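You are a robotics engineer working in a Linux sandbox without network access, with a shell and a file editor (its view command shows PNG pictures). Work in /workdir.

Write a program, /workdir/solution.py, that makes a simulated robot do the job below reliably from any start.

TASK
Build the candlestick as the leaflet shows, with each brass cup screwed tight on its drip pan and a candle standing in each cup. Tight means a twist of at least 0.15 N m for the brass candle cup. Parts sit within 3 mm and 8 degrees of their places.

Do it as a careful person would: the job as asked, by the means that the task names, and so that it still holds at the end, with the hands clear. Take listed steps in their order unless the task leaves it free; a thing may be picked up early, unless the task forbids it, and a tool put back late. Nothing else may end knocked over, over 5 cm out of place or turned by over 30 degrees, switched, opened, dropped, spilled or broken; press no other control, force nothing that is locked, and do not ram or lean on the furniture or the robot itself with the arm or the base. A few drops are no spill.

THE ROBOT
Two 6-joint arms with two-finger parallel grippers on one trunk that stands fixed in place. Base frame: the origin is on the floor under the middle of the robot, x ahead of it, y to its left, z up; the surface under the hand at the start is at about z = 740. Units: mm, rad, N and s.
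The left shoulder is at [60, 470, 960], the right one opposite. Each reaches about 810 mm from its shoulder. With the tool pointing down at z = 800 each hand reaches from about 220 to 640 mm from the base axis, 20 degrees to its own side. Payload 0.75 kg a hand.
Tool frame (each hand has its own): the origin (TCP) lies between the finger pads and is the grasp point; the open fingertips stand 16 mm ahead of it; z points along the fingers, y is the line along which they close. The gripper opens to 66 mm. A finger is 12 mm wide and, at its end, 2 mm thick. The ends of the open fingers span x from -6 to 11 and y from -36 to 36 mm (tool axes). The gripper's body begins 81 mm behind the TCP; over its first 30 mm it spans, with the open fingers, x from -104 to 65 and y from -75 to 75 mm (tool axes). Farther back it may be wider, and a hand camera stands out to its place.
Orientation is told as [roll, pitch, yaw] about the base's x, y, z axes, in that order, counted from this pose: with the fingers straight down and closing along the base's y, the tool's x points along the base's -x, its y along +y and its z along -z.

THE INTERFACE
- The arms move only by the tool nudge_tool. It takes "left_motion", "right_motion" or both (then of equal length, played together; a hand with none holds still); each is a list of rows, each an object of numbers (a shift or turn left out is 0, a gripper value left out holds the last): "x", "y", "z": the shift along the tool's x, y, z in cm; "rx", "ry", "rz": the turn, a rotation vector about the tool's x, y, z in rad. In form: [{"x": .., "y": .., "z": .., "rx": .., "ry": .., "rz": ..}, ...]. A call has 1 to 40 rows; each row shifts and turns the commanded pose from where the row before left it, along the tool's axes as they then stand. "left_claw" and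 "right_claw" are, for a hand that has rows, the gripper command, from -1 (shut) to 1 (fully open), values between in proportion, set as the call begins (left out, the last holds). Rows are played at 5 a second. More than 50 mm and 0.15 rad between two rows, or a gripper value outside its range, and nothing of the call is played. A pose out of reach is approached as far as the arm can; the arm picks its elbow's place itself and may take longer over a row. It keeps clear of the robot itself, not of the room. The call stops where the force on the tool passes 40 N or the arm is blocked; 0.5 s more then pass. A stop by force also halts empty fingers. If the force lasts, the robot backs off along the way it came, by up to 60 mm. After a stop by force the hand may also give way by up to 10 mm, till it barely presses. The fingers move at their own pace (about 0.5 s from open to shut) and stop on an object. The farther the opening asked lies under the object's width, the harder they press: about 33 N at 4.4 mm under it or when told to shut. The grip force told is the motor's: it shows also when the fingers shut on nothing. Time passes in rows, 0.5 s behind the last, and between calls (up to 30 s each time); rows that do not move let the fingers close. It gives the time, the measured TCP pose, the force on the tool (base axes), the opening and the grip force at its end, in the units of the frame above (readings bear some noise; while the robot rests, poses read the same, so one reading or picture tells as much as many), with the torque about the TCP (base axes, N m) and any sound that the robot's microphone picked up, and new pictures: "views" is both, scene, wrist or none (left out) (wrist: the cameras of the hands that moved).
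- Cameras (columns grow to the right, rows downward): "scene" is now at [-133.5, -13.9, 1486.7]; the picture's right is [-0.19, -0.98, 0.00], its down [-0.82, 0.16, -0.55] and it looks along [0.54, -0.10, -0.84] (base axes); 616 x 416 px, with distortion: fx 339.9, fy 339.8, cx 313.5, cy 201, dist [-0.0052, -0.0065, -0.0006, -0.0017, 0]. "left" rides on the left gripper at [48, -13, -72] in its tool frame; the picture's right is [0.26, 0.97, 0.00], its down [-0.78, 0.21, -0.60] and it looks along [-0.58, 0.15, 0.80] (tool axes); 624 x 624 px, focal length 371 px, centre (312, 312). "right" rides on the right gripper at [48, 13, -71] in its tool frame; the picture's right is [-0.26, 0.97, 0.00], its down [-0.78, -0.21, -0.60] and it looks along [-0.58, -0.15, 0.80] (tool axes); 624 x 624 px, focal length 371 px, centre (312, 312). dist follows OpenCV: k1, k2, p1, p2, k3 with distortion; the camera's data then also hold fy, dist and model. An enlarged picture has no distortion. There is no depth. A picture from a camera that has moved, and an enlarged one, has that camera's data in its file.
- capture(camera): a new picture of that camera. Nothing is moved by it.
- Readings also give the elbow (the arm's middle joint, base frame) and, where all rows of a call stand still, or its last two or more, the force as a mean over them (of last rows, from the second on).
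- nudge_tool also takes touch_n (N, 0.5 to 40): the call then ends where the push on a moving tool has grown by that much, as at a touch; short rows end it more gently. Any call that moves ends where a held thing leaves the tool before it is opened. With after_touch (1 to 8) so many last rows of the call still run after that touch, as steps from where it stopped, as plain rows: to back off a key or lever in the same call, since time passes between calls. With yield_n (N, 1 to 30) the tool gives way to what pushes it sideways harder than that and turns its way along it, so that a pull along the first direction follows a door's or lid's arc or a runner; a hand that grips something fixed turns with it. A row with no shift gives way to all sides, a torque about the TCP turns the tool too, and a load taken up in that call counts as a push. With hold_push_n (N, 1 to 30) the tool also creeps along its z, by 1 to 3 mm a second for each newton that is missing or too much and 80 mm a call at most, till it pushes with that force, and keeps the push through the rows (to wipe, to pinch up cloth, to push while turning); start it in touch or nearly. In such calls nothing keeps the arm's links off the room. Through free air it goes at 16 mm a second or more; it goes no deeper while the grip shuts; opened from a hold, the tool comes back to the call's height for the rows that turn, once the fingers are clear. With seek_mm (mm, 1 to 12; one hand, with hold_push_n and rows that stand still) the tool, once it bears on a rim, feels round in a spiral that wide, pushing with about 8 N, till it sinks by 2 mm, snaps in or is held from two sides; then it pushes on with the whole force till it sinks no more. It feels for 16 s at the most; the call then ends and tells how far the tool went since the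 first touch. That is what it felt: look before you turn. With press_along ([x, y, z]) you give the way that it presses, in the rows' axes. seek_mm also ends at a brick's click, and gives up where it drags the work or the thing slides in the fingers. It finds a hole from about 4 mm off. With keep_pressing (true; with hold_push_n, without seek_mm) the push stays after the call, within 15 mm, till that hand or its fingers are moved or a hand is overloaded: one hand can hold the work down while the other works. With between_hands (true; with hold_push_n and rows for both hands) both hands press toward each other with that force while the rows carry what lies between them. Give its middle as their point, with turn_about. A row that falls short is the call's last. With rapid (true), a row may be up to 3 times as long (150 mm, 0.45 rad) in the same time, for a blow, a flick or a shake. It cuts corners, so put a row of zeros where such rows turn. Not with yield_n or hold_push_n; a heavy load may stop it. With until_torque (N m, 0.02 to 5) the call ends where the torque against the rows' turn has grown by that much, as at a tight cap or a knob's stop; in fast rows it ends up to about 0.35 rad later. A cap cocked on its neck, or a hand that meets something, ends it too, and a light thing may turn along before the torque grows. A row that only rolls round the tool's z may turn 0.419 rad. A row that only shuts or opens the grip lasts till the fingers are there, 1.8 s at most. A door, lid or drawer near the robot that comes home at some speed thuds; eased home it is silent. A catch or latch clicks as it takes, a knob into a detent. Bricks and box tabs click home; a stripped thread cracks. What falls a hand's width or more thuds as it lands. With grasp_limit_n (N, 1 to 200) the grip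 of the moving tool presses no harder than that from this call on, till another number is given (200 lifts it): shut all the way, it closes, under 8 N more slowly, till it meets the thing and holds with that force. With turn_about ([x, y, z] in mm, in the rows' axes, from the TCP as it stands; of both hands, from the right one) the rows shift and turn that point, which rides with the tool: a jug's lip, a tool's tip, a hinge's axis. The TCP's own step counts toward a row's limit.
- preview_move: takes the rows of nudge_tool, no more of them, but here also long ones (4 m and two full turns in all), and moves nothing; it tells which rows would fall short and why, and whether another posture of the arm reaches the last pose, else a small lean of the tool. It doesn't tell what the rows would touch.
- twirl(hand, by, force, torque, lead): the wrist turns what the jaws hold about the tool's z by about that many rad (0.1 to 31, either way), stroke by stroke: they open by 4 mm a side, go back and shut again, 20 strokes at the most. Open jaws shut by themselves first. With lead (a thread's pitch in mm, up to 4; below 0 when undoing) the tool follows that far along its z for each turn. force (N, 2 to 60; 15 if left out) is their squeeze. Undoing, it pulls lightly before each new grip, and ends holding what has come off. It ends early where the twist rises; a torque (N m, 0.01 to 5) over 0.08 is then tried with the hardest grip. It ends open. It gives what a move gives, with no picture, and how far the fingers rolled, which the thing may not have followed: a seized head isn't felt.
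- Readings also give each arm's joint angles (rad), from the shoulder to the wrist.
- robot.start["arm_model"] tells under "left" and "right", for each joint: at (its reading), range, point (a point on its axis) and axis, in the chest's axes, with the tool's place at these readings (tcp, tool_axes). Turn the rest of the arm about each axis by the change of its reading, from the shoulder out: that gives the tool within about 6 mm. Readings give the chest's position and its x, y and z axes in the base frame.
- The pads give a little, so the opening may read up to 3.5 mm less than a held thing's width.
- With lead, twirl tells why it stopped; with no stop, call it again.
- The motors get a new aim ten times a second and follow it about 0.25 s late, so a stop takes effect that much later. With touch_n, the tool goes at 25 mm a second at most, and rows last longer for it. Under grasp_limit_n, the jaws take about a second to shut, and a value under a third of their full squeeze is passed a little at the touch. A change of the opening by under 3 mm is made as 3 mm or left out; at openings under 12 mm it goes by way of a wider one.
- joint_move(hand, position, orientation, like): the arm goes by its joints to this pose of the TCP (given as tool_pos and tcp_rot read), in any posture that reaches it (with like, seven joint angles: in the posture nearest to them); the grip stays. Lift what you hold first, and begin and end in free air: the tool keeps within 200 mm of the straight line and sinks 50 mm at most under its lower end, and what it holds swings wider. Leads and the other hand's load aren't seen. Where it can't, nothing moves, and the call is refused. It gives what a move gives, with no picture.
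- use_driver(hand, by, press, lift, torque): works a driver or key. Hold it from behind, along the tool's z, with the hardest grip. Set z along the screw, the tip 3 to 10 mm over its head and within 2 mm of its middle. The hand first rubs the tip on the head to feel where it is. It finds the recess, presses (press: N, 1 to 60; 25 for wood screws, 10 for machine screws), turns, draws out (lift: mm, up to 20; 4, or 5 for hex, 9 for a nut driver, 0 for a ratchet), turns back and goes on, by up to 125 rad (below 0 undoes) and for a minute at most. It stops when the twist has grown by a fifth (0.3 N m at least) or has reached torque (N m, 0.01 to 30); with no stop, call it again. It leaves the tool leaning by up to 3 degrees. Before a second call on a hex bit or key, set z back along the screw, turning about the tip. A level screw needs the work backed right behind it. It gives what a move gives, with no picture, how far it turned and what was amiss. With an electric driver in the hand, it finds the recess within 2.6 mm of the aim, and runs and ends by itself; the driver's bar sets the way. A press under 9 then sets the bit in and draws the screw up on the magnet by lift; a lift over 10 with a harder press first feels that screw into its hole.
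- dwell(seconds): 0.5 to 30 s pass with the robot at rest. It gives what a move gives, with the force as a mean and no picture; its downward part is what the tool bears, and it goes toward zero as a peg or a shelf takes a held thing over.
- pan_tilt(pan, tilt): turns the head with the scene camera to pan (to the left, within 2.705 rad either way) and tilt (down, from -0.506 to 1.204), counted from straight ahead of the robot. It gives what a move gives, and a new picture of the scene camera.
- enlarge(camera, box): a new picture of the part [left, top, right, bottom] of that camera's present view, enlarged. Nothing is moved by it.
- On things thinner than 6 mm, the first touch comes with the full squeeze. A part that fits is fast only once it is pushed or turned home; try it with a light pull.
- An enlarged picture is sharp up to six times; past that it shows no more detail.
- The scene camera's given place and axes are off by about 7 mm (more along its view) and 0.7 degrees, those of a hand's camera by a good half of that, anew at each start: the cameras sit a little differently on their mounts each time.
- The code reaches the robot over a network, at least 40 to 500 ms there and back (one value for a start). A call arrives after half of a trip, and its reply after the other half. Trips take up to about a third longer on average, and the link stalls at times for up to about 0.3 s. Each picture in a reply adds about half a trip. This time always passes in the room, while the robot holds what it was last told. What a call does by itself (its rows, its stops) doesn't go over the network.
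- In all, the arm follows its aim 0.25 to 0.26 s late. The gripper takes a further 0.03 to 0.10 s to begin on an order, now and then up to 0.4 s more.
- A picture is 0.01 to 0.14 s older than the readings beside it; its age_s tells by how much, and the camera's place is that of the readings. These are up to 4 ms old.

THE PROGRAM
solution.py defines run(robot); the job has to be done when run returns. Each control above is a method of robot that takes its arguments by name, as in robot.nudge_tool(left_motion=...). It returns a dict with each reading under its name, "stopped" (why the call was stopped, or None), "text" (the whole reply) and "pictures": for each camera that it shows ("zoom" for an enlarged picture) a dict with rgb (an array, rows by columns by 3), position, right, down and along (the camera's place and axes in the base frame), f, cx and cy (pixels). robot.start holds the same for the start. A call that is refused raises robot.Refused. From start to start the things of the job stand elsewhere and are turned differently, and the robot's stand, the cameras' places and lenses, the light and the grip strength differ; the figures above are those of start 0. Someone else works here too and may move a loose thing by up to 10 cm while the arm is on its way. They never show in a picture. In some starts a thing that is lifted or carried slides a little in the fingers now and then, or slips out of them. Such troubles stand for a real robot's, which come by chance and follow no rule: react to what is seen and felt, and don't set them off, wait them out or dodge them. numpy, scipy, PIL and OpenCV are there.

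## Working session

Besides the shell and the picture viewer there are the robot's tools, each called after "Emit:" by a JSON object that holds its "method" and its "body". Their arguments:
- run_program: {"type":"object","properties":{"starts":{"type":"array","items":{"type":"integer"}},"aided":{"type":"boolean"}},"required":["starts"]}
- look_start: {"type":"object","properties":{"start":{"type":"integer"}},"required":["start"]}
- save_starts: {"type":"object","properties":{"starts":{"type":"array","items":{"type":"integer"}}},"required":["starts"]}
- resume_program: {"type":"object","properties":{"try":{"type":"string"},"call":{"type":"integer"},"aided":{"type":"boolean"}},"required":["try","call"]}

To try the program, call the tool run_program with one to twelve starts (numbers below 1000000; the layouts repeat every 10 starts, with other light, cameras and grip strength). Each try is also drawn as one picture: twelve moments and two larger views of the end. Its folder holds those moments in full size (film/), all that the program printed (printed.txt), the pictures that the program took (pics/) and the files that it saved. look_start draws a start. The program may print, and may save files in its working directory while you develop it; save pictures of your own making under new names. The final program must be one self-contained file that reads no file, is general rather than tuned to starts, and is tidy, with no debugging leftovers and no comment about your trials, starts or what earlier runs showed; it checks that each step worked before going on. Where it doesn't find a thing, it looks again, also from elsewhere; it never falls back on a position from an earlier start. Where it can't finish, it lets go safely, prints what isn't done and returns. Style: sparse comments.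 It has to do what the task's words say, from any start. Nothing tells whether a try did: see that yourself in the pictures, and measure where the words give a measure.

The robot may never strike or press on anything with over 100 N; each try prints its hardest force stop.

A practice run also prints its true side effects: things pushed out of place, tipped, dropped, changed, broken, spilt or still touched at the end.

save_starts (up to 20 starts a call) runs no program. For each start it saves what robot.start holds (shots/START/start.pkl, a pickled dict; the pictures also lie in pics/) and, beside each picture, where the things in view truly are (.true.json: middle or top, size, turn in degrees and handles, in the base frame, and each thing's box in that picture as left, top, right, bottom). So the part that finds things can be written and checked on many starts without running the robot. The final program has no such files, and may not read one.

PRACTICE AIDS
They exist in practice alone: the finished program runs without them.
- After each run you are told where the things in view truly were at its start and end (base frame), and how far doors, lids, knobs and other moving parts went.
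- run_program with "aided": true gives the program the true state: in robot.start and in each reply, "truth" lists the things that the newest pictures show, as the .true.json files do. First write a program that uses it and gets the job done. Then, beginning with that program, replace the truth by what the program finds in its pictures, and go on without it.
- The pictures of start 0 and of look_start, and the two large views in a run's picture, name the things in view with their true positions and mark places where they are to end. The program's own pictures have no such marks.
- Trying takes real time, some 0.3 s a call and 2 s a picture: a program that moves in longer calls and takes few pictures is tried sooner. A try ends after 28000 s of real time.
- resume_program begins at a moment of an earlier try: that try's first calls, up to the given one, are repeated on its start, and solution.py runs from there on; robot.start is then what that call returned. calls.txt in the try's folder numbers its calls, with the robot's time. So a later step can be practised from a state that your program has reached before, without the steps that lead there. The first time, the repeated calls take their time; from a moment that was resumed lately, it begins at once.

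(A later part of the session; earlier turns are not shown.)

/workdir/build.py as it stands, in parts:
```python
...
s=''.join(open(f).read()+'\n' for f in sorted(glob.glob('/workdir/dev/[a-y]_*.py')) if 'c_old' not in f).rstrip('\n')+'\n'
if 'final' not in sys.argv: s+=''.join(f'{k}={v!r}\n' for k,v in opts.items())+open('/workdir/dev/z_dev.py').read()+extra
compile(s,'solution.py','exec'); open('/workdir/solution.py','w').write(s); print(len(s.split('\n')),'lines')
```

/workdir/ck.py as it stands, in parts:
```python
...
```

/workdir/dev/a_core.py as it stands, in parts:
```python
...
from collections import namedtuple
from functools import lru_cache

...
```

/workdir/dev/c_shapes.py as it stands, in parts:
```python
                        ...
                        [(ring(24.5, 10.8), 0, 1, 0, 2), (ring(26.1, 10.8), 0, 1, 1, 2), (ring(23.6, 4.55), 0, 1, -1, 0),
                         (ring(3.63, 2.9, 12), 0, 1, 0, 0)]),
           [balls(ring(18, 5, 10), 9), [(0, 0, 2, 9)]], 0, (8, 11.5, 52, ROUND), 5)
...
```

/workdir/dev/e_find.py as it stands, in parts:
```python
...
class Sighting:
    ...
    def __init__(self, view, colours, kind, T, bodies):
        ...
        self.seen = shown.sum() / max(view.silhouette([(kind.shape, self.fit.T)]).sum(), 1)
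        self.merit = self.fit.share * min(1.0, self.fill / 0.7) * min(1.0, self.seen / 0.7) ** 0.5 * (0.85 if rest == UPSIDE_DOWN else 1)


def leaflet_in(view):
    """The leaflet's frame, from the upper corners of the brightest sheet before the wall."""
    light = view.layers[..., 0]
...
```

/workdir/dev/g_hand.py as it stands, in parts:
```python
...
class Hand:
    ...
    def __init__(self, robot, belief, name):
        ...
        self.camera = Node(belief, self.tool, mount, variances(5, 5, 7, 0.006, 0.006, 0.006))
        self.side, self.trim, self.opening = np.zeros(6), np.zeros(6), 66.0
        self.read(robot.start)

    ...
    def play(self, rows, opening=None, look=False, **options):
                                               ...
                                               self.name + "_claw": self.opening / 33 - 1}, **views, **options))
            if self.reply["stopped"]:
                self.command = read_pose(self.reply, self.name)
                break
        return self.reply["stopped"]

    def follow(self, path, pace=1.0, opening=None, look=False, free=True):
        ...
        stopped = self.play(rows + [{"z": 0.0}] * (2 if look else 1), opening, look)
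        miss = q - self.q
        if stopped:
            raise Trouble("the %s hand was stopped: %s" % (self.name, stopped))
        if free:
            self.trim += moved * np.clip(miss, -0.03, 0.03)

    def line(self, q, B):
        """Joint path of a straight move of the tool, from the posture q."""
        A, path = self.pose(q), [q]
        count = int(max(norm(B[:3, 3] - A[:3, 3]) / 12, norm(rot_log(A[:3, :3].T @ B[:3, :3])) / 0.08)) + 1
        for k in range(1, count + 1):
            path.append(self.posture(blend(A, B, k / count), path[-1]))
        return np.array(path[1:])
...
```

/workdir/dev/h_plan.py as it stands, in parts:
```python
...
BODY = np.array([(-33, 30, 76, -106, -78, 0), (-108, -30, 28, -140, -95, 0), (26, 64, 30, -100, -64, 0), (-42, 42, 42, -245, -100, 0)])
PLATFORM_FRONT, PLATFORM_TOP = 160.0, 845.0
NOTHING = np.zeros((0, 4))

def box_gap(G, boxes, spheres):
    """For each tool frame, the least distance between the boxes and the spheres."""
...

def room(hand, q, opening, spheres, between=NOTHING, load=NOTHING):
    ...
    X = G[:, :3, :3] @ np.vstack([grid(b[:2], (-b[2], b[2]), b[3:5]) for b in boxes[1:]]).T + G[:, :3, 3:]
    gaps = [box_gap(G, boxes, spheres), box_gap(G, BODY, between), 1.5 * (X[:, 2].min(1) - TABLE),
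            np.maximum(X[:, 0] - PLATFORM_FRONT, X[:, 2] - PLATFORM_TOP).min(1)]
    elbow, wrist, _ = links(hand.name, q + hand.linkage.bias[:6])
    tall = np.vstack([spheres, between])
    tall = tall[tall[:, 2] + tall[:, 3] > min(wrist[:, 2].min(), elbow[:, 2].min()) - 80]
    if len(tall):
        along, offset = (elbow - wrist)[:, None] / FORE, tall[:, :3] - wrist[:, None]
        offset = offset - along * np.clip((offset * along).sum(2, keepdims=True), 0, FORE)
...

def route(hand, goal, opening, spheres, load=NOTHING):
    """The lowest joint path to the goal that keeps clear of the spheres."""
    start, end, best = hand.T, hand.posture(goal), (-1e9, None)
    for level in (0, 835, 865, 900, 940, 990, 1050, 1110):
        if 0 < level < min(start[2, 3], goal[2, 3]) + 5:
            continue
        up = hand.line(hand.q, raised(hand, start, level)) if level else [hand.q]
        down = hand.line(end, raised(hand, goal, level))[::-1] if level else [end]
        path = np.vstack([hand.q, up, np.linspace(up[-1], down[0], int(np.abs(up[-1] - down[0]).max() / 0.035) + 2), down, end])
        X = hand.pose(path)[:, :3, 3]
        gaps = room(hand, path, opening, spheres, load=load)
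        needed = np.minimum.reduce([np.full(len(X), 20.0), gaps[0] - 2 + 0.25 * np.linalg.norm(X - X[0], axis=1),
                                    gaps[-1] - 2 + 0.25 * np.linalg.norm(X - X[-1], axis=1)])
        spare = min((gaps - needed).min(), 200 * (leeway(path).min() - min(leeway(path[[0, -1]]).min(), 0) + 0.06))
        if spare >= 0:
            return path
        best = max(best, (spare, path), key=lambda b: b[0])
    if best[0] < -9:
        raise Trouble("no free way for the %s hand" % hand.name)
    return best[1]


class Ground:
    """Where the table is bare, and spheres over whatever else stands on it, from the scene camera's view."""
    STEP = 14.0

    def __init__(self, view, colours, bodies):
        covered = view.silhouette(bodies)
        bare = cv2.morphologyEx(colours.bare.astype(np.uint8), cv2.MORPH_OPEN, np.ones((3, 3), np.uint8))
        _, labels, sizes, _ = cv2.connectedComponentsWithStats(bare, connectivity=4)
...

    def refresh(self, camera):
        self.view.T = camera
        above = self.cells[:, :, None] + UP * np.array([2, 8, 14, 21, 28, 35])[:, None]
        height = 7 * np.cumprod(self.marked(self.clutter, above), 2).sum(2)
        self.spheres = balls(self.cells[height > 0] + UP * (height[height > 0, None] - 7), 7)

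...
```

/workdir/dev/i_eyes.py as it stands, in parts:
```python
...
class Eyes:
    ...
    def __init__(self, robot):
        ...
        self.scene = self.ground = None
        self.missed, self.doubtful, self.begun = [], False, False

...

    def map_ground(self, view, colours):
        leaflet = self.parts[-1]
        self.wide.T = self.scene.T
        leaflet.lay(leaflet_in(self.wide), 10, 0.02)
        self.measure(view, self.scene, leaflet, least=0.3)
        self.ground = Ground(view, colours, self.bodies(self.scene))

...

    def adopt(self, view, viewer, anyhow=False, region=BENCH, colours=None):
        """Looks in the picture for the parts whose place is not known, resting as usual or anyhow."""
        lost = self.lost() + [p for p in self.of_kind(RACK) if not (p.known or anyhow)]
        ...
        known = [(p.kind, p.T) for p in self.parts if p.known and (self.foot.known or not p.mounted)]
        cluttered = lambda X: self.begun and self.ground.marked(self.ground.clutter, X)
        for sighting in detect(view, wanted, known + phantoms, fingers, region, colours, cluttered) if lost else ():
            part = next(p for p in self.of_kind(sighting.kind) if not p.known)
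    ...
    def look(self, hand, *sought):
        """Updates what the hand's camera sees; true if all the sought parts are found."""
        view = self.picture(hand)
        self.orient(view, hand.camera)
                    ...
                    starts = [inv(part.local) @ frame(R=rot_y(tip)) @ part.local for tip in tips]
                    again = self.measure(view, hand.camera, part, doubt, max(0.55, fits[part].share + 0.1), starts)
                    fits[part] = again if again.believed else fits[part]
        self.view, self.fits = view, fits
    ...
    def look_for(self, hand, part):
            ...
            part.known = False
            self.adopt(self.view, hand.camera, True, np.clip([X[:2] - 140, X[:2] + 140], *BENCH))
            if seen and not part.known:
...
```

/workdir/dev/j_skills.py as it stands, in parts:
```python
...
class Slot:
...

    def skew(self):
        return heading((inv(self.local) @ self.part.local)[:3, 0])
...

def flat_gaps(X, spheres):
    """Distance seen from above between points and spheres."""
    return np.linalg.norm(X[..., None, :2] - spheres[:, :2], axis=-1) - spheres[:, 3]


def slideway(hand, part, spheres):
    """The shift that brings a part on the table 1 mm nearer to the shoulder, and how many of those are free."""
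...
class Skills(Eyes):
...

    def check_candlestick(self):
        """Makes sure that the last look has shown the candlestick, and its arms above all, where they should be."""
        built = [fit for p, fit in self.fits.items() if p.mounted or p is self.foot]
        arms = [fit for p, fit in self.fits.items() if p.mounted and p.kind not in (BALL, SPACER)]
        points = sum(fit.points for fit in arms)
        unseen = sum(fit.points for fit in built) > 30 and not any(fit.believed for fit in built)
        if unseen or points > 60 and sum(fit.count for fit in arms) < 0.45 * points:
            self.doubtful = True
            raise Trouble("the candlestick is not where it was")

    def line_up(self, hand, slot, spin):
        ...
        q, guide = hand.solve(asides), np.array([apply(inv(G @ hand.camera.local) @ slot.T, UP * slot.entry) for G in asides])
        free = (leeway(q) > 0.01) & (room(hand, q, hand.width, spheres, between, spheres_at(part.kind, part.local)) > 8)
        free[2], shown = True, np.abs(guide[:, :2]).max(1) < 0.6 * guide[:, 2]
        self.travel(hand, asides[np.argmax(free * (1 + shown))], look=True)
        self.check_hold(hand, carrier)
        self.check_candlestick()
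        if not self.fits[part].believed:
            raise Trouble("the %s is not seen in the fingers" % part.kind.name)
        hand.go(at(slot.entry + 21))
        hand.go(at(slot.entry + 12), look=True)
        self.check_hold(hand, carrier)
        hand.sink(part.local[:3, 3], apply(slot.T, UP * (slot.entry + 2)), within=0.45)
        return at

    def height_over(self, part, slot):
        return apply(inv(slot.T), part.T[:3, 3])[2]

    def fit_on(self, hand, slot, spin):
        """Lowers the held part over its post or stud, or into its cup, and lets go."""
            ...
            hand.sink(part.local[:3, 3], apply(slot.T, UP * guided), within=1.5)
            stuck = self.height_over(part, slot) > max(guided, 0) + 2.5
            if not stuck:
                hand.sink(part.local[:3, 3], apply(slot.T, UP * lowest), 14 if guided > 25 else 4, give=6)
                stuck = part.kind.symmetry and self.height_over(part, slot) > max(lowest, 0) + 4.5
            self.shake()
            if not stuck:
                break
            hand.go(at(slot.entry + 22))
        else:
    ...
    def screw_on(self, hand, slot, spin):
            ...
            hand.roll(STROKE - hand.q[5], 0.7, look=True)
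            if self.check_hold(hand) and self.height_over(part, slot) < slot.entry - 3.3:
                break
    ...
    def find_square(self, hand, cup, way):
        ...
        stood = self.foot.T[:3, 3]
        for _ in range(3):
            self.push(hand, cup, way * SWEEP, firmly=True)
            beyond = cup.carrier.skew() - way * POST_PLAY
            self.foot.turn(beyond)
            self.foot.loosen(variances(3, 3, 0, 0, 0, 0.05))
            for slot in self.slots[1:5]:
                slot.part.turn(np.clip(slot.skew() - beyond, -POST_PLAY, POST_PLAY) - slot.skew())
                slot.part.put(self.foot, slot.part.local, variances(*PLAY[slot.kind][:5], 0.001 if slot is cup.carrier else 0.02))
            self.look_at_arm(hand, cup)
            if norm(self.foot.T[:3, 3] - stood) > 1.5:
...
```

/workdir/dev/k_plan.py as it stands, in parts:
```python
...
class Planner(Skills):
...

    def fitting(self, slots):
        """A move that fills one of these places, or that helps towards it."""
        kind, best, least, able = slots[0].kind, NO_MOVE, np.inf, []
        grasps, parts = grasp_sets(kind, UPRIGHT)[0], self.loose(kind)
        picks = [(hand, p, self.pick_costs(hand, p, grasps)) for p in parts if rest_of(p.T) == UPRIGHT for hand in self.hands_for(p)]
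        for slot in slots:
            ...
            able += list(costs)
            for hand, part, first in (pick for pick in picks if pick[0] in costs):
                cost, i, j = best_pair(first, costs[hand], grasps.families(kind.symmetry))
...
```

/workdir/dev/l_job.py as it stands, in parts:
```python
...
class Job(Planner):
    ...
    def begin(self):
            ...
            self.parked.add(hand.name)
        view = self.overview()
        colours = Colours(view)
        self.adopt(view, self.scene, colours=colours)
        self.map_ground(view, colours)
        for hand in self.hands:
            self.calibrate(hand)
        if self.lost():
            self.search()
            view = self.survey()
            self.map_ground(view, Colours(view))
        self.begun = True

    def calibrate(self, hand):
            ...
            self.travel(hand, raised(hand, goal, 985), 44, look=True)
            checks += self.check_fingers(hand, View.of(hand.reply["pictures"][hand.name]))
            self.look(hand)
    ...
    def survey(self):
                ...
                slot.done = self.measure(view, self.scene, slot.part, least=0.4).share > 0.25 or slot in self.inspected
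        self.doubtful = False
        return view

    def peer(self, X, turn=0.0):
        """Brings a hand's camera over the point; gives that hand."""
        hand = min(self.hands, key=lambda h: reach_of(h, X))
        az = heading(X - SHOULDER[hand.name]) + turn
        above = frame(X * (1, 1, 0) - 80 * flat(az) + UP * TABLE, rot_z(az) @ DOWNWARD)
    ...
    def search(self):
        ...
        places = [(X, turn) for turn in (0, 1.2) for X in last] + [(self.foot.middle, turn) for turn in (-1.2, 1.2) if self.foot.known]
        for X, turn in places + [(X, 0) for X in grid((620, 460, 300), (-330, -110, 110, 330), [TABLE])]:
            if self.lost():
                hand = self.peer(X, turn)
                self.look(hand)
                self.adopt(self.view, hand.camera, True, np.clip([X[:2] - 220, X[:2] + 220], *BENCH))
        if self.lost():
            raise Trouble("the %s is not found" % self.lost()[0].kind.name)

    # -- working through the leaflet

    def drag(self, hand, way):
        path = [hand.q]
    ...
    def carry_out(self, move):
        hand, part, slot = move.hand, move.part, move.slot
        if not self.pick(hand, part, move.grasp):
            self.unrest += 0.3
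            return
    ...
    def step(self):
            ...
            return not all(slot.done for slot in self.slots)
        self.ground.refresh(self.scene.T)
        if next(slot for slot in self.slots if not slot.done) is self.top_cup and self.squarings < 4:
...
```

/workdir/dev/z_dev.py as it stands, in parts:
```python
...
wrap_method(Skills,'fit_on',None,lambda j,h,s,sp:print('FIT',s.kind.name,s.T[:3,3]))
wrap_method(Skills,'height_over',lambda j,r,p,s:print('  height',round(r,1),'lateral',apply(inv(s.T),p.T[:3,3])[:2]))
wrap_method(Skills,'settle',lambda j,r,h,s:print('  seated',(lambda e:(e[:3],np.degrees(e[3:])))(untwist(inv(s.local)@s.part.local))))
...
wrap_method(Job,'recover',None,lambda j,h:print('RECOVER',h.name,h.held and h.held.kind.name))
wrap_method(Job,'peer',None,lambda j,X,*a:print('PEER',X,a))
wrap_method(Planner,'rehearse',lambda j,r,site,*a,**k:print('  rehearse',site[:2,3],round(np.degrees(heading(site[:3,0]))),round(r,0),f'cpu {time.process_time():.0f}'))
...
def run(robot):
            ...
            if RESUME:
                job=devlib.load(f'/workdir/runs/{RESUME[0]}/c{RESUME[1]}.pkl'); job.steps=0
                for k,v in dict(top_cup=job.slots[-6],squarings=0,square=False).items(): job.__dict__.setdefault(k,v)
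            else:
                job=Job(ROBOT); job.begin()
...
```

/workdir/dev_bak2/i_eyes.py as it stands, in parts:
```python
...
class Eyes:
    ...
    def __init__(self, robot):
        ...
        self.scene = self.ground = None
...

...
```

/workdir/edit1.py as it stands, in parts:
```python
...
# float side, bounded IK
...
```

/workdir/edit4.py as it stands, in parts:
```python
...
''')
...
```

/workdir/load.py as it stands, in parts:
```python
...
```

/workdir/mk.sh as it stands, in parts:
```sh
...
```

```bash
cd /workdir; cat > edit6.py <<'E'
exec(open('edit1.py').read().split("sub('a_core")[0])
# 1 command resync
sub('g_hand.py','''            if self.reply["stopped"]:
                self.command = read_pose(self.reply, self.name)
                break
        return self.reply["stopped"]
''','''            stopped, self.short = self.reply["stopped"], "out of reach" in self.reply["text"]
            if stopped:
                self.command = read_pose(self.reply, self.name)
                return stopped
            if self.short:
                return self.anchor()

    def anchor(self):
        """After rows that fell short the commanded pose is not known; a move by the joints sets it anew."""
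        for q in (self.q + self.lead(self.q, self.side), self.q):
            self.command = forward(self.name, q)
            angles = Rotation.from_matrix(self.command[:3, :3] @ DOWNWARD).as_euler("xyz")
            with suppress(self.robot.Refused):
                self.read(self.robot.joint_move(hand=self.name, position=self.command[:3, 3].tolist(), orientation=angles.tolist(),
                                                like=self.reply[self.name + "_joint angles"]))
                return self.reply["stopped"]
''')
sub('a_core.py',"from functools import","from contextlib import suppress\nfrom functools import")
sub('g_hand.py',"self.side, self.trim, self.opening = np.zeros(6), np.zeros(6), 66.0","self.side, self.trim, self.opening, self.short = np.zeros(6), np.zeros(6), 66.0, False")
sub('g_hand.py','''        miss = q - self.q
        if stopped:
            raise Trouble("the %s hand was stopped: %s" % (self.name, stopped))
        if free:
            self.trim += moved * np.clip(miss, -0.03, 0.03)
''','''        if stopped:
            raise Trouble("the %s hand was stopped: %s" % (self.name, stopped))
        if self.short:
            if norm((self.pose(q) - self.T)[:3, 3]) > 12:
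                raise Trouble("the %s hand fell short of its goal" % self.name)
            return
        if look and np.abs(q - self.q).max() > 0.04:
            self.play([{"z": 0.0}] * 2, look=True)
        if free:
            self.trim = np.clip(self.trim + moved * np.clip(q - self.q, -0.03, 0.03), -0.06, 0.06)
''')
sub('l_job.py','View.of(hand.reply["pictures"][hand.name])','self.picture(hand)')
# 2 platform
sub('h_plan.py',"PLATFORM_FRONT, PLATFORM_TOP = 160.0, 845.0","PLATFORM_FRONT, PLATFORM_TOP = 178.0, 862.0")
sub('h_plan.py','''    gaps = [box_gap(G, boxes, spheres), box_gap(G, BODY, between), 1.5 * (X[:, 2].min(1) - TABLE),
            np.maximum(X[:, 0] - PLATFORM_FRONT, X[:, 2] - PLATFORM_TOP).min(1)]
    elbow, wrist, _ = links(hand.name, q + hand.linkage.bias[:6])
''','''    elbow, wrist, _ = links(hand.name, q + hand.linkage.bias[:6])
    gaps = [box_gap(G, boxes, spheres), box_gap(G, BODY, between), 1.5 * (X[:, 2].min(1) - TABLE),
            np.maximum(X[:, 0] - PLATFORM_FRONT, X[:, 2] - PLATFORM_TOP).min(1),
            np.maximum(wrist[:, 0] - PLATFORM_FRONT - 14, wrist[:, 2] - PLATFORM_TOP - 75)]
''')
# 3 line up
sub('i_eyes.py','''                    again = self.measure(view, hand.camera, part, doubt, max(0.55, fits[part].share + 0.1), starts)
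''','''                    least = max(0.55, fits[part].share + (0.1 if fits[part].believed else -0.05))
                    again = self.measure(view, hand.camera, part, doubt, least, starts)
''')
sub('j_skills.py','''    def check_candlestick(self):
        """Makes sure that the last look has shown the candlestick, and its arms above all, where they should be."""
        built = [fit for p, fit in self.fits.items() if p.mounted or p is self.foot]
        arms = [fit for p, fit in self.fits.items() if p.mounted and p.kind not in (BALL, SPACER)]
        points = sum(fit.points for fit in arms)
        unseen = sum(fit.points for fit in built) > 30 and not any(fit.believed for fit in built)
        if unseen or points > 60 and sum(fit.count for fit in arms) < 0.45 * points:
            self.doubtful = True
''','''    def sees_candlestick(self):
        """Whether the last look has shown the candlestick, and its arms above all, where they should be."""
        built = {slot: self.fits[slot.part] for slot in self.slots if slot.done and slot.part in self.fits}
        arms = [fit for slot, fit in built.items() if slot.kind not in (FOOT, BALL, SPACER)]
        points = sum(fit.points for fit in arms)
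        unseen = sum(fit.points for fit in built.values()) > 30 and not any(fit.believed for fit in built.values())
        return not unseen and (points <= 60 or sum(fit.count for fit in arms) >= 0.45 * points)

    def check_candlestick(self):
        if not self.sees_candlestick():
            self.doubtful = True
''')
sub('j_skills.py','''        free = (leeway(q) > 0.01) & (room(''','''        free = (leeway(q) > 0.01) & (q[:, 2] > 0.35) & (room(''')
sub('j_skills.py','''        self.check_hold(hand, carrier)
        self.check_candlestick()
''','''        self.check_hold(hand, carrier)
        if not self.sees_candlestick():
            self.shake(4)
            self.check_hold(hand, carrier)
        self.check_candlestick()
''')
sub('j_skills.py','''        hand.go(at(slot.entry + 21))
        hand.go(at(slot.entry + 12), look=True)
        self.check_hold(hand, carrier)
''','''        for _ in range(3):
            hand.go(at(slot.entry + 21))
            hand.go(at(slot.entry + 12), look=True)
            expected = slot.offset(part)
            self.check_hold(hand, carrier)
            if norm((slot.offset(part) - expected)[:2]) < 2:
                break
            self.shake(2)
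''')
sub('j_skills.py','''    def height_over(self, part, slot):
        return apply(inv(slot.T), part.T[:3, 3])[2]

''','')
sub('j_skills.py','''    def skew(self):''','''    def offset(self, part):
        return apply(inv(self.T), part.T[:3, 3])

    def skew(self):''')
sub('j_skills.py','''            stuck = self.height_over(part, slot) > max(guided, 0) + 2.5
            if not stuck:
                hand.sink(part.local[:3, 3], apply(slot.T, UP * lowest), 14 if guided > 25 else 4, give=6)
                stuck = part.kind.symmetry and self.height_over(part, slot) > max(lowest, 0) + 4.5
            self.shake()
            if not stuck:
                break
''','''            on = slot.offset(part)[2] < max(guided, 0) + 2.5
            if on:
                stride, give = (10, 13) if guided > 25 else (4, 6)
                hand.sink(part.local[:3, 3], apply(slot.T, UP * lowest), stride, give=give)
            self.shake()
            if on and part.kind.symmetry:
                on = slot.offset(part)[2] < max(lowest, 0) + 4.5
            elif on:
                on = self.check_hold(hand) and slot.offset(part)[2] < guided + 1 and norm(slot.offset(part)[:2]) < 5
            if on:
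                break
''')
sub('j_skills.py',"self.height_over(part, slot) < slot.entry - 3.3","slot.offset(part)[2] < slot.entry - 3.3")
# 4 false pans
sub('c_shapes.py',"(ring(3.63, 2.9, 12), 0, 1, 0, 0)]","(ring(3.63, 2.9, 12), 0, 1, 0, 0), (ring(3.63, 0, 12), 0, -1, 0, 0)]")
sub('e_find.py','''(0.85 if rest == UPSIDE_DOWN else 1)
''','''(0.85 if rest == UPSIDE_DOWN else 1)
        hole = np.hypot(*line.X[:, :2].T) < 5
        if kind is PAN and hole.any():
            self.merit *= min(1.0, find_edges(view, line, 2)[1][hole].mean() / 0.6)
''')
sub('i_eyes.py',"self.missed, self.doubtful, self.begun = [], False, False","self.missed, self.doubtful = [], False")
sub('i_eyes.py','''    def map_ground(self, view, colours):
        leaflet = self.parts[-1]
        self.wide.T = self.scene.T
        leaflet.lay(leaflet_in(self.wide), 10, 0.02)
        self.measure(view, self.scene, leaflet, least=0.3)
        self.ground''','''    def map_table(self):
        view, leaflet = self.overview(), self.parts[-1]
        self.wide.T, colours = self.scene.T, Colours(view)
        leaflet.lay(leaflet_in(self.wide), 10, 0.02)
        self.adopt(view, self.scene, colours=colours, wary=False)
        self.measure(view, self.scene, leaflet, least=0.3)
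        self.ground''')
sub('i_eyes.py','''region=BENCH, colours=None):
        """Looks in the picture for the parts whose place is not known, resting as usual or anyhow."""''','''region=BENCH, colours=None, wary=True):
        """Looks in the picture for the parts whose place is not known, resting as usual or anyhow; if wary, not among other things."""''')
sub('i_eyes.py','''        cluttered = lambda X: self.begun and self.ground.marked(self.ground.clutter, X)
        for sighting in detect(view, wanted, known + phantoms, fingers, region, colours, cluttered) if lost else ():''','''        barred = lambda X: wary and self.ground.cluttered(X)
        for sighting in detect(view, wanted, known + phantoms, fingers, region, colours, barred) if lost else ():''')
sub('i_eyes.py',"np.clip([X[:2] - 140, X[:2] + 140], *BENCH))","np.clip([X[:2] - 140, X[:2] + 140], *BENCH), wary=not self.ground.cluttered(X))")
sub('h_plan.py','''    def refresh(self, camera):
        self.view.T = camera
''','''    def cluttered(self, X):
        return self.marked(self.clutter, X)

    def refresh(self, camera, parts=NOTHING):
        """Sets up the spheres for the camera's place as now believed, but not where known parts lie."""
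        self.view.T = camera
''')
sub('h_plan.py','''np.cumprod(self.marked(self.clutter, above), 2).sum(2)
''','''np.cumprod(self.cluttered(above), 2).sum(2) * (flat_gaps(self.cells, parts).min(-1, initial=99) > 11)
''')
fg='''def flat_gaps(X, spheres):
    """Distance seen from above between points and spheres."""
    return np.linalg.norm(X[..., None, :2] - spheres[:, :2], axis=-1) - spheres[:, 3]


'''
sub('j_skills.py',fg,'')
sub('h_plan.py',"def box_gap(",fg+"def box_gap(")
sub('l_job.py',"self.ground.refresh(self.scene.T)","self.ground.refresh(self.scene.T, np.vstack([NOTHING] + [p.spheres for p in self.loose()]))")
sub('l_job.py','''        view = self.overview()
        colours = Colours(view)
        self.adopt(view, self.scene, colours=colours)
        self.map_ground(view, colours)
        for hand in self.hands:
            self.calibrate(hand)
        if self.lost():
            self.search()
            view = self.survey()
            self.map_ground(view, Colours(view))
        self.begun = True
''','''        self.map_table()
        for hand in self.hands:
            self.calibrate(hand)
''')
sub('l_job.py','''        self.doubtful = False
        return view
''','''        self.doubtful = False
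''')
sub('l_job.py','''        for X, turn in places + [(X, 0) for X in grid((620, 460, 300), (-330, -110, 110, 330), [TABLE])]:
            if self.lost():
                hand = self.peer(X, turn)
                self.look(hand)
                self.adopt(self.view, hand.camera, True, np.clip([X[:2] - 220, X[:2] + 220], *BENCH))
        if self.lost():
            raise Trouble("the %s is not found" % self.lost()[0].kind.name)
''','''        places += [(X, 0) for X in grid((620, 460, 300), (-330, -110, 110, 330), [TABLE])]
        for wary in (True, False):
            for X, turn in places:
                if self.lost():
                    hand = self.peer(X, turn)
                    self.look(hand)
                    self.adopt(self.view, hand.camera, True, np.clip([X[:2] - 220, X[:2] + 220], *BENCH), wary=wary)
        if self.lost():
            self.missed.clear()
            self.unrest += 3
            raise Trouble("the %s is not found" % self.lost()[0].kind.name)
        if self.site is None:
            for hand in self.hands:
                self.park(hand)
            self.map_table()
''')
# 6 look at the foot from above first
peer='''    def peer(self, X, turn=0.0):
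        """Brings a hand's camera over the point; gives that hand."""
        hand = min(self.hands, key=lambda h: reach_of(h, X))
'''
sub('l_job.py',peer,'''    def peer(self, X, turn=0.0, hand=None):
        """Brings a hand's camera over the point; gives that hand."""
        hand = hand or min(self.hands, key=lambda h: reach_of(h, X))
''')
sub('l_job.py','''        if not self.pick(hand, part, move.grasp):
''','''        if part is self.foot and not self.foot_stands(hand) or not self.pick(hand, part, move.grasp):
''')
sub('l_job.py','''    def drag(self, hand, way):''','''    def foot_stands(self, hand):
        """Sees from above that the post is still where it was, before the hand comes down beside it."""
        expected = self.foot.middle
        if not self.look_for(self.peer(expected, hand=hand), self.foot):
            self.lose(self.foot, "is not where it was")
        return norm(self.foot.middle - expected) < 8

    def drag(self, hand, way):''')
# dev
sub('z_dev.py',"wrap_method(Skills,'height_over',lambda j,r,p,s:print('  height',round(r,1),'lateral',apply(inv(s.T),p.T[:3,3])[:2]))","wrap_method(Slot,'offset',lambda s,r,p:print('  offset',r))\nwrap_method(Hand,'anchor',lambda h,r:print('  ANCHOR',r))")
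sub('z_dev.py',"lambda j,X,*a:print('PEER',X,a)","lambda j,X,*a,**k:print('PEER',X,a)")
sub('z_dev.py',"job.steps=0\n","job.steps=0\n                for h in job.hands: h.__dict__.setdefault('short',False)\n")
E
python3 edit6.py && python3 - <<'E'
s=open('/workdir/mock.py').read()
s=s.replace("job.map_ground(v,Colours(v))","job.wide.T=job.scene.T; lf=job.parts[-1]; lf.lay(leaflet_in(job.wide),10,.02); job.measure(v,job.scene,lf,least=.3); job.ground=Ground(v,Colours(v),job.bodies(job.scene))")
s=s.replace("    def check_candlestick(self): pass\n","    def sees_candlestick(self): return True\n")
open('/workdir/mock.py','w').write(s)
E
python3 build.py STEPS=200 && ./mk.sh "0 1 2 3 4" "5 6 7 8 9"
```

```text
2684 lines
0 FAIL no free way for the right hand 22 site [330. -50.] cpu 47 sim 1200 lee -0.00 168/2s 171/2s 158/2s inf/2s inf/1s inf/2s inf/1s inf/1s inf/1s 166/2s inf/2s inf/2s inf/1s inf/1s inf/1s inf/1s inf/1s inf/1s inf/1s inf/1s inf/1s inf/1s inf/1s inf/1s 78/1s
    r:lon(10>10) r:can(0>0) r:cup~(0>0) r:cup~(46>44) r:cup~(46>44) r:cup~(40>50) r:cup~(34>56) r:cup~(34>56) r:foo(36>36) r:bal(20>20)* r:lon(0>0)* r:spa(20>20)* l:sho(10>10)* l:pan(0>0)* l:pan(44>44)* l:pan(20>20)* l:pan(0>0)* l:pan(10>10)* l:cup(0>0)* r:cup(0>0)* r:cup(0>0)* r:cup(0>0)*
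1 LOOP 69 site [315.  50.] cpu 64 sim 2331 lee 0.08 inf/6s 202/2s inf/2s inf/2s inf/3s 205/3s 206/2s 200/2s 198/3s 79/1s
    l:lon(0>0) r:can(0>0) r:spa(10>10) r:cup~(0>0) l:cup~(46>44) l:cup~(46>44) r:cup~(0>0) l:cup~(46>44) r:cup~(0>0) l:cup~(46>44) r:cup~!(12>0) r:cup~(46>44) l:foo(20>20) r:bal(28>28)* l:lon(10>10)* r:spa(10>10)* l:sho(28S68>28)* l:pan(10>10)* l:pan(0>0)* l:pan(0>0)* l:pan(0>0)* l:pan(10>10)* r:cup(0>0)* l:cup(0>0)* l:cup(0>0)* l:cup(0>0)* r:can(0>0) r:cup(20>20) r:cup(28>28) r:can(0>0) r:cup(28>28) r:cup(10>10) r:cup(28>28) r:cup(28>28) r:cup(10>10) r:cup(28>28) r:cup(28>28) r:cup(10>10) r:cup(28>28) r:cup(28>28) r:cup(10>10) r:cup(28>28) r:cup(28>28) r:cup(10>10) r:cup(28>28) r:cup(28>28) r:cup(10>10) r:cup(28>28) r:cup(28>28) r:cup(10>10) r:cup(28>28) r:cup(28>28) r:cup(10>10) r:cup(28>28) r:cup(28>28) r:cup(10>10) r:cup(28>28) r:cup(28>28) r:cup(10>10) r:cup(28>28) r:cup(28>28) r:cup(10>10) r:cup(28>28) r:cup(28>28) r:cup(10>10) r:cup(28>28) r:cup(28>28) r:cup(10>10) r:cup(28>28)
2 OK 32 site [315.  -0.] cpu 80 sim 1730 lee 0.08 inf/3s 199/2s inf/3s inf/2s inf/2s inf/2s inf/3s inf/2s 199/2s 199/2s inf/7s inf/2s inf/7s inf/2s inf/2s inf/2s inf/4s 201/2s inf/2s inf/2s inf/8s inf/2s inf/1s inf/7s 75/1s
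3 OK 32 site [360. -25.] cpu 25 sim 1669 lee 0.03 215/2s inf/2s 202/2s 201/2s inf/2s inf/2s 206/2s inf/2s 210/2s 100/1s
4 OK 31 site [330. -25.] cpu 42 sim 1666 lee 0.03 180/2s inf/2s 180/2s inf/1s inf/2s inf/1s inf/1s inf/1s inf/2s inf/1s inf/1s inf/1s inf/2s 185/2s inf/1s inf/1s inf/2s inf/1s inf/1s inf/1s inf/1s inf/1s inf/1s inf/1s 76/1s
5 OK 33 site [330. -50.] cpu 83 sim 1745 lee 0.06 206/2s 203/3s 193/2s inf/2s inf/2s inf/2s inf/3s inf/2s inf/3s inf/1s inf/2s inf/9s inf/2s inf/3s inf/8s inf/2s inf/1s inf/2s inf/2s inf/8s inf/2s inf/8s 86/1s
6 OK 27 site [360.  50.] cpu 23 sim 1558 lee -0.03 150/2s inf/2s 159/2s 157/2s 149/2s inf/1s inf/1s inf/2s 152/2s 77/1s
7 OK 31 site [330.   0.] cpu 56 sim 1699 lee 0.02 178/2s 175/2s 177/2s 181/2s inf/1s inf/2s inf/2s inf/2s inf/1s inf/1s inf/1s inf/2s inf/1s inf/3s inf/1s inf/2s inf/5s inf/2s inf/1s inf/1s inf/1s inf/3s inf/2s inf/3s 79/1s
8 OK 32 site [315. -25.] cpu 35 sim 1701 lee -0.09 219/2s inf/3s inf/2s inf/2s 219/3s 222/3s 221/2s inf/2s inf/3s 226/2s 79/1s
9 OK 28 site [330. -25.] cpu 20 sim 1610 lee -0.03 162/2s 163/2s 160/2s inf/2s inf/1s 161/2s 163/2s 81/1s
```

```bash
cd /workdir; cat > x9.py <<'E'
import sys; sys.argv=sys.argv[:1]+[]; 
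src=open('/workdir/mock.py').read().split("if __name__")[0]; exec(src)
import os
np.set_printoptions(suppress=True,precision=2,linewidth=200)
s=int(os.environ['S']); job=make(s)
job.choose_site()
try:
    for i in range(int(os.environ.get('N',70))):
        if not job.step(): break
except Trouble: print(traceback.format_exc()[-900:])
print(job.site[:2,3],np.degrees(heading(job.site[:3,0])))
for h in job.hands: print(h.name,h.T[:3,3],h.q)
for sl,hs in job.screwers(job.foot.T).items(): print(sl.T[:3,3],sl.done,[h.name for h in hs])
for p in job.loose(): print(p.kind.name,p.middle,rest_of(p.T))
cv2.imwrite(f'm{s}.png',topview(job))
if s==1:
    slot=job.top_cup; g=grasp_sets(CUP,UPRIGHT)[0]; p=job.loose(CUP)[0]
    print(job.hands_for(p)[0].name)
    for h in job.hands:
        pc=job.place_costs(h,slot,g,*job.around(slot.T)); k=job.pick_costs(h,p,g); print(h.name,pc.min(),k.min(),k[g.table[:,1]==0].min())
E
(S=0 python3 x9.py > a.txt 2>&1 & S=1 N=32 python3 x9.py > b.txt 2>&1; wait); cat a.txt b.txt; python3 mont.py 2 1 m0.png m1.png
```

```text
Traceback (most recent call last):
  File "/workdir/x9.py", line 9, in <module>
    if not job.step(): break
           ~~~~~~~~^^
  File "/workdir/dev/l_job.py", line 180, in step
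    self.carry_out(move)
    ~~~~~~~~~~~~~~^^^^^^
  File "/workdir/dev/l_job.py", line 145, in carry_out
    self.set_down(hand, move.goal)
    ~~~~~~~~~~~~~^^^^^^^^^^^^^^^^^
  File "/workdir/dev/j_skills.py", line 164, in set_down
    self.travel(hand, shifted(goal @ inv(part.local), 24 * UP), look=True)
    ~~~~~~~~~~~^^^^^^^^^^^^^^^^^^^^^^^^^^^^^^^^^^^^^^^^^^^^^^^^^^^^^^^^^^^
  File "/workdir/dev/j_skills.py", line 99, in travel
    path = route(hand, goal, hand.width if hand.held else max(hand.width, opening or 0), self.obstacles(hand.held), load)
  File "/workdir/dev/h_plan.py", line 80, in route
    raise Trouble("no free way for the %s hand" % hand.name)
Trouble: no free way for the right hand

[330. -50.] 120.96401488645617
left [ 280.  500. 1060.] [ 0.14 -1.82  1.81  0.    1.58  0.01]
right [ 436.04 -159.18  803.69] [ 0.62 -0.32  0.59  0.17  1.78  0.35]
[269.34  51.1  819.51] True ['left', 'right']
[ 390.66 -151.1   819.51] True ['right']
[259.77 -92.14 868.22] True ['right']
[400.23  -7.86 868.22] True []
[330.   -50.   888.12] False ['right']
candle [ 469.82 -227.05  779.45] 0
candle [ 508.42 -137.9   779.45] 0
candle [ 326.62 -320.38  779.45] 0
candle [ 516.7  -351.56  779.45] 0
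candle [ 397.   -268.    779.45] 0
cup [ 433.  -160.   787.2] 0
[315.  50.] -39.57936294570083
left [ 280.  500. 1060.] [ 0.14 -1.82  1.81  0.    1.58  0.01]
right [325.79 -90.95 812.  ] [ 0.78 -0.89  1.66  0.72  0.67  1.54]
[405.87 -25.12 819.51] True ['right']
[224.13 125.12 819.51] True ['left']
[367.18 113.12 868.22] True ['left']
[262.82 -13.12 868.22] True ['left', 'right']
[315.    50.   888.12] False ['left']
candle [ 475.06 -206.12  779.45] 0
candle [ 451.   -124.    779.45] 0
candle [ 463.57 -249.    779.45] 0
candle [ 271.   -268.    779.45] 0
candle [ 525.36 -269.97  779.45] 0
cup [325.  -88.  757.2] 0
left
left 0.17616578918916198 inf inf
right inf 0.5495446792524445 1.8007584921338582
```

View /workdir/m.png

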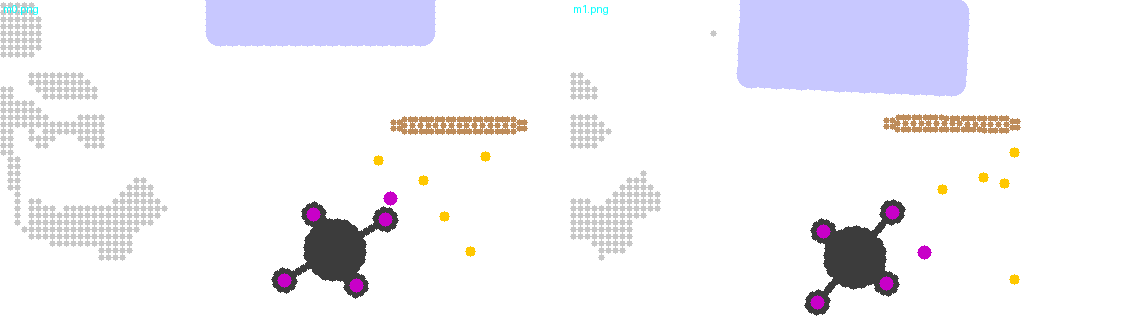

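```bash
cd /workdir; cat > edit7.py <<'E'
exec(open('edit1.py').read().split("sub('a_core")[0])
s=open('/workdir/dev/h_plan.py').read()
a=s.index("def route("); b=s.index("class Ground")
new='''def route(hand, goal, opening, spheres, load=NOTHING):
    """The lowest joint path to the goal that keeps clear of the spheres; from a cramped place it begins with a step aside."""
    end, best = hand.posture(goal), (-1e9, None)
    for aside in np.vstack([np.zeros(3), ring(20, 0, 8)]):
        start = shifted(hand.T, aside)
        first = hand.line(hand.q, start) if aside.any() else [hand.q]
        for level in (0, 835, 865, 900, 940, 990, 1050, 1110):
            if 0 < level < min(start[2, 3], goal[2, 3]) + 5:
                continue
            up = hand.line(first[-1], raised(hand, start, level)) if level else first[-1:]
            down = hand.line(end, raised(hand, goal, level))[::-1] if level else [end]
            across = np.linspace(up[-1], down[0], int(np.abs(up[-1] - down[0]).max() / 0.035) + 2)
            path = np.vstack([hand.q, first, up, across, down, end])
            X = hand.pose(path)[:, :3, 3]
            gaps = room(hand, path, opening, spheres, load=load)
            needed = np.minimum.reduce([np.full(len(X), 20.0), gaps[0] - 2 + 0.25 * np.linalg.norm(X - X[0], axis=1),
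                                        gaps[-1] - 2 + 0.25 * np.linalg.norm(X - X[-1], axis=1)])
            spare = min((gaps - needed).min(), 200 * (leeway(path).min() - min(leeway(path[[0, -1]]).min(), 0) + 0.06))
            if spare >= 0:
                return path
            best = max(best, (spare - 3 * aside.any(), path), key=lambda b: b[0])
        if best[0] > -3:
            break
    if best[0] < -10:
        raise Trouble("no free way for the %s hand" % hand.name)
    return best[1]


'''
open('/workdir/dev/h_plan.py','w').write(s[:a]+new+s[b:])
sub('k_plan.py','''    def fitting(self, slots):''','''    def suited(self, slot):
        """The loose parts for a place; where either hand will do, cups that one hand needs elsewhere are kept back."""
        parts = self.loose(slot.kind)
        either = slot.kind is CUP and len(self.screwers(self.site)[slot]) > 1
        return [p for p in parts if not either or len(self.hands_for(p)) > 1] or parts

    def fitting(self, slots):''')
sub('k_plan.py','''        grasps, parts = grasp_sets(kind, UPRIGHT)[0], self.loose(kind)
''','''        grasps, suited = grasp_sets(kind, UPRIGHT)[0], {slot: self.suited(slot) for slot in slots}
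        parts = [p for p in self.loose(kind) if any(p in some for some in suited.values())]
''')
sub('k_plan.py',"(pick for pick in picks if pick[0] in costs)","(pick for pick in picks if pick[0] in costs and pick[1] in suited[slot])")
E
python3 edit7.py; sed -i "s/' '.join(job.reh),flush/' '.join(r.split('\/')[0].replace('inf','-') for r in job.reh),flush/" mock.py; ./mk.sh "0 1 10 11 12 13 14 15 16" "17 18 19 20 21 22 23 24 25" | cut -c1-700
```

```text
0 OK 28 site [330. -50.] cpu 44 sim 1511 lee 0.02 168 171 158 - - - - - - 166 - - - - - - - - - - - - - - 78
1 OK 31 site [360.  50.] cpu 31 sim 1637 lee 0.06 - 202 - 208 - 205 206 200 79
10 OK 29 site [345. -25.] cpu 22 sim 1576 lee 0.00 177 181 172 172 160 72
11 OK 32 site [315.  25.] cpu 30 sim 1734 lee 0.05 - 210 206 207 212 - 204 80
12 OK 32 site [375. -25.] cpu 32 sim 1754 lee 0.08 - 197 206 - - 198 196 - - 194 77
13 OK 33 site [ 375. -100.] cpu 22 sim 1699 lee 0.02 236 236 212 - 215 218 115
14 OK 31 site [330. -25.] cpu 47 sim 1718 lee -0.04 184 181 - - - - - - - - - - - - - - - - - - - - - - 77
15 OK 33 site [360. -50.] cpu 25 sim 1735 lee -0.01 215 217 199 189 - 185 80
16 OK 28 site [315.  25.] cpu 20 sim 1555 lee -0.03 160 146 148 - - 147 148 76
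17 OK 31 site [345.  -0.] cpu 27 sim 1709 lee -0.09 179 178 177 - - - 179 - - 178 79
18 OK 31 site [330. -25.] cpu 34 sim 1636 lee 0.07 211 203 - 204 210 - - - 209 76
19 OK 28 site [315.  -0.] cpu 18 sim 1604 lee 0.00 198 161 162 160 156 78
20 OK 30 site [345. -25.] cpu 22 sim 1606 lee -0.00 182 183 183 185 180 72
21 OK 32 site [330. -25.] cpu 30 sim 1688 lee -0.06 226 200 206 205 - - 205 80
22 OK 30 site [360. -75.] cpu 37 sim 1629 lee -0.01 201 - 207 - - - 201 200 - - - - 182 84
23 OK 32 site [375. -50.] cpu 47 sim 1674 lee -0.02 207 - - - - - - - 214 - - - - - - - - - - - 110
24 OK 31 site [375. -25.] cpu 47 sim 1684 lee 0.03 191 - - 186 - - - - - 192 - - - - 193 - - - - - - - - - 77
25 OK 34 site [360. -50.] cpu 95 sim 1800 lee -0.04 243 207 194 192 - - - - - - - - - - - - - - - - - - - - 86
```

```bash
cd /workdir; cat > x10.py <<'E'
exec(open('ck.py').read())
import pickle,glob,time
for d in sorted(glob.glob('runs/027_*')+glob.glob('runs/031_*')):
    f=sorted(glob.glob(f'{d}/s*.pkl'),key=lambda f:int(f.split('/s')[-1][:-4]))[0]
    c=sorted(int(f.split('/c')[-1][:-4]) for f in glob.glob(f'{d}/c*.pkl'))[0]
    job=ck(d[5:],c); rgb,ff,cc,T=pickle.load(open(f,'rb')); v=View(rgb,ff,*cc,T); job.wide.T=T
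    L=leaflet_in(job.wide); t=time.time()
    found=detect(v,{k:(k.count,rests_of(k,False)) for k in KINDS[:-1]},[(LEAFLET,L)])
    off=[(s.kind.name,s.T[:2,3].round().tolist(),round(s.merit,2)) for s in found if min(norm((p.middle-apply(s.T,s.kind.shape.middle))[:2]) for p in job.of_kind(s.kind))>30]
    print(d[-2:],len(found),'lowest',[(s.kind.name,round(s.merit,2)) for s in sorted(found,key=lambda s:s.merit)[:2]],'new',off,'leaflet',L[:2,3].round(),'%.0fs'%(time.time()-t),flush=True)
E
export OMP_NUM_THREADS=1 OPENBLAS_NUM_THREADS=1
(timeout 560 python3 x10.py > a.txt 2>&1 & O=mock_b.png timeout 560 python3 mock.py 26 27 28 29 30 31 32 33 34 35 36 37 38 39 40 41 > b.txt 2>&1; wait); cat a.txt; cut -c1-300 b.txt
```

```text
10 21 lowest [('pan', 0.61), ('pan', 0.82)] new [] leaflet [774. -46.] 14s
11 21 lowest [('pan', 0.51), ('pan', 0.72)] new [] leaflet [620.  71.] 14s
12 21 lowest [('pan', 0.76), ('pan', 0.77)] new [] leaflet [708.  94.] 13s
13 21 lowest [('pan', 0.72), ('pan', 0.75)] new [] leaflet [738.  -4.] 13s
14 21 lowest [('pan', 0.67), ('pan', 0.78)] new [] leaflet [706.  74.] 14s
15 21 lowest [('pan', 0.78), ('pan', 0.78)] new [] leaflet [703. 175.] 13s
16 21 lowest [('pan', 0.74), ('pan', 0.74)] new [] leaflet [698.  42.] 13s
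17 21 lowest [('pan', 0.78), ('cup', 0.78)] new [] leaflet [700.  40.] 14s
18 21 lowest [('pan', 0.71), ('pan', 0.74)] new [] leaflet [ 681. -121.] 15s
19 21 lowest [('pan', 0.62), ('pan', 0.75)] new [('short arm', [725.0, 262.0], 0.95)] leaflet [733. -73.] 13s
20 21 lowest [('pan', 0.61), ('pan', 0.8)] new [] leaflet [758. -36.] 14s
21 21 lowest [('pan', 0.59), ('pan', 0.77)] new [] leaflet [616.  47.] 13s
22 21 lowest [('pan', 0.78), ('pan', 0.78)] new [] leaflet [702.  82.] 13s
23 21 lowest [('pan', 0.72), ('pan', 0.75)] new [] leaflet [741.   8.] 13s
24 21 lowest [('pan', 0.66), ('pan', 0.79)] new [] leaflet [683.  60.] 14s
25 21 lowest [('pan', 0.8), ('pan', 0.81)] new [] leaflet [682. 190.] 13s
26 21 lowest [('pan', 0.73), ('pan', 0.77)] new [] leaflet [724.  52.] 13s
27 21 lowest [('pan', 0.77), ('pan', 0.77)] new [] leaflet [713.  56.] 14s
28 21 lowest [('pan', 0.51), ('pan', 0.8)] new [('pan', [405.0, 237.0], 0.51)] leaflet [ 663. -124.] 14s
29 21 lowest [('pan', 0.76), ('pan', 0.79)] new [] leaflet [678. -93.] 13s
26 OK 27 site [360.  50.] cpu 20 sim 1538 lee -0.01 144 148 147 - 143 - 142 76
27 OK 31 site [345.   0.] cpu 20 sim 1700 lee 0.03 181 185 179 184 181 81
28 OK 30 site [390. -50.] cpu 35 sim 1629 lee 0.05 206 205 203 - - - - - - 206 210 80
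29 OK 28 site [315. -50.] cpu 41 sim 1614 lee 0.01 160 - 162 162 - - - 152 - - - - - - - - - - - - - - - - 79
30 OK 29 site [360. -50.] cpu 41 sim 1567 lee 0.08 174 163 - 162 - 171 - - - - - - - - - - - - - - - 77
31 OK 32 site [315.   0.] cpu 35 sim 1717 lee 0.09 - 212 208 214 209 - - 208 79
32 OK 32 site [390. -50.] cpu 43 sim 1715 lee 0.00 - 203 - 211 - - 200 - 199 - - - - 203 83
33 OK 32 site [ 375. -125.] cpu 52 sim 1692 lee 0.02 200 - - - 206 206 - - - - - - - 193 - - - - - - - - - - 117
34 OK 31 site [315.   0.] cpu 46 sim 1686 lee -0.03 179 185 - - - - - 187 - - - - - - - - - - - - - - - - 74
35 OK 32 site [360. -25.] cpu 24 sim 1721 lee 0.05 220 218 182 - 182 191 78
36 OK 27 site [315.  25.] cpu 20 sim 1550 lee 0.04 146 145 148 - 149 - - - 149 75
37 OK 31 site [330.  -0.] cpu 51 sim 1699 lee 0.07 180 178 175 - - - - - - - 181 - - - - - - - - - - - - - 79
38 OK 33 site [360. -25.] cpu 30 sim 1705 lee -0.09 222 219 220 225 - - 222 81
39 OK 28 site [360. -50.] cpu 38 sim 1547 lee -0.01 161 161 - - - - - 165 - - - - - - - - - - - - - - - 166 80
40 OK 28 site [315. -50.] cpu 46 sim 1525 lee 0.00 157 - - - - - - 159 - - - - - - - - - - - - - - - - 73
```

```bash
cd /workdir; cp -r dev dev_bak6; python3 build.py STEPS=200; df -h /workdir | tail -1
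```

```text
2697 lines
/dev/vda        252G   15G   67G  19% /
```

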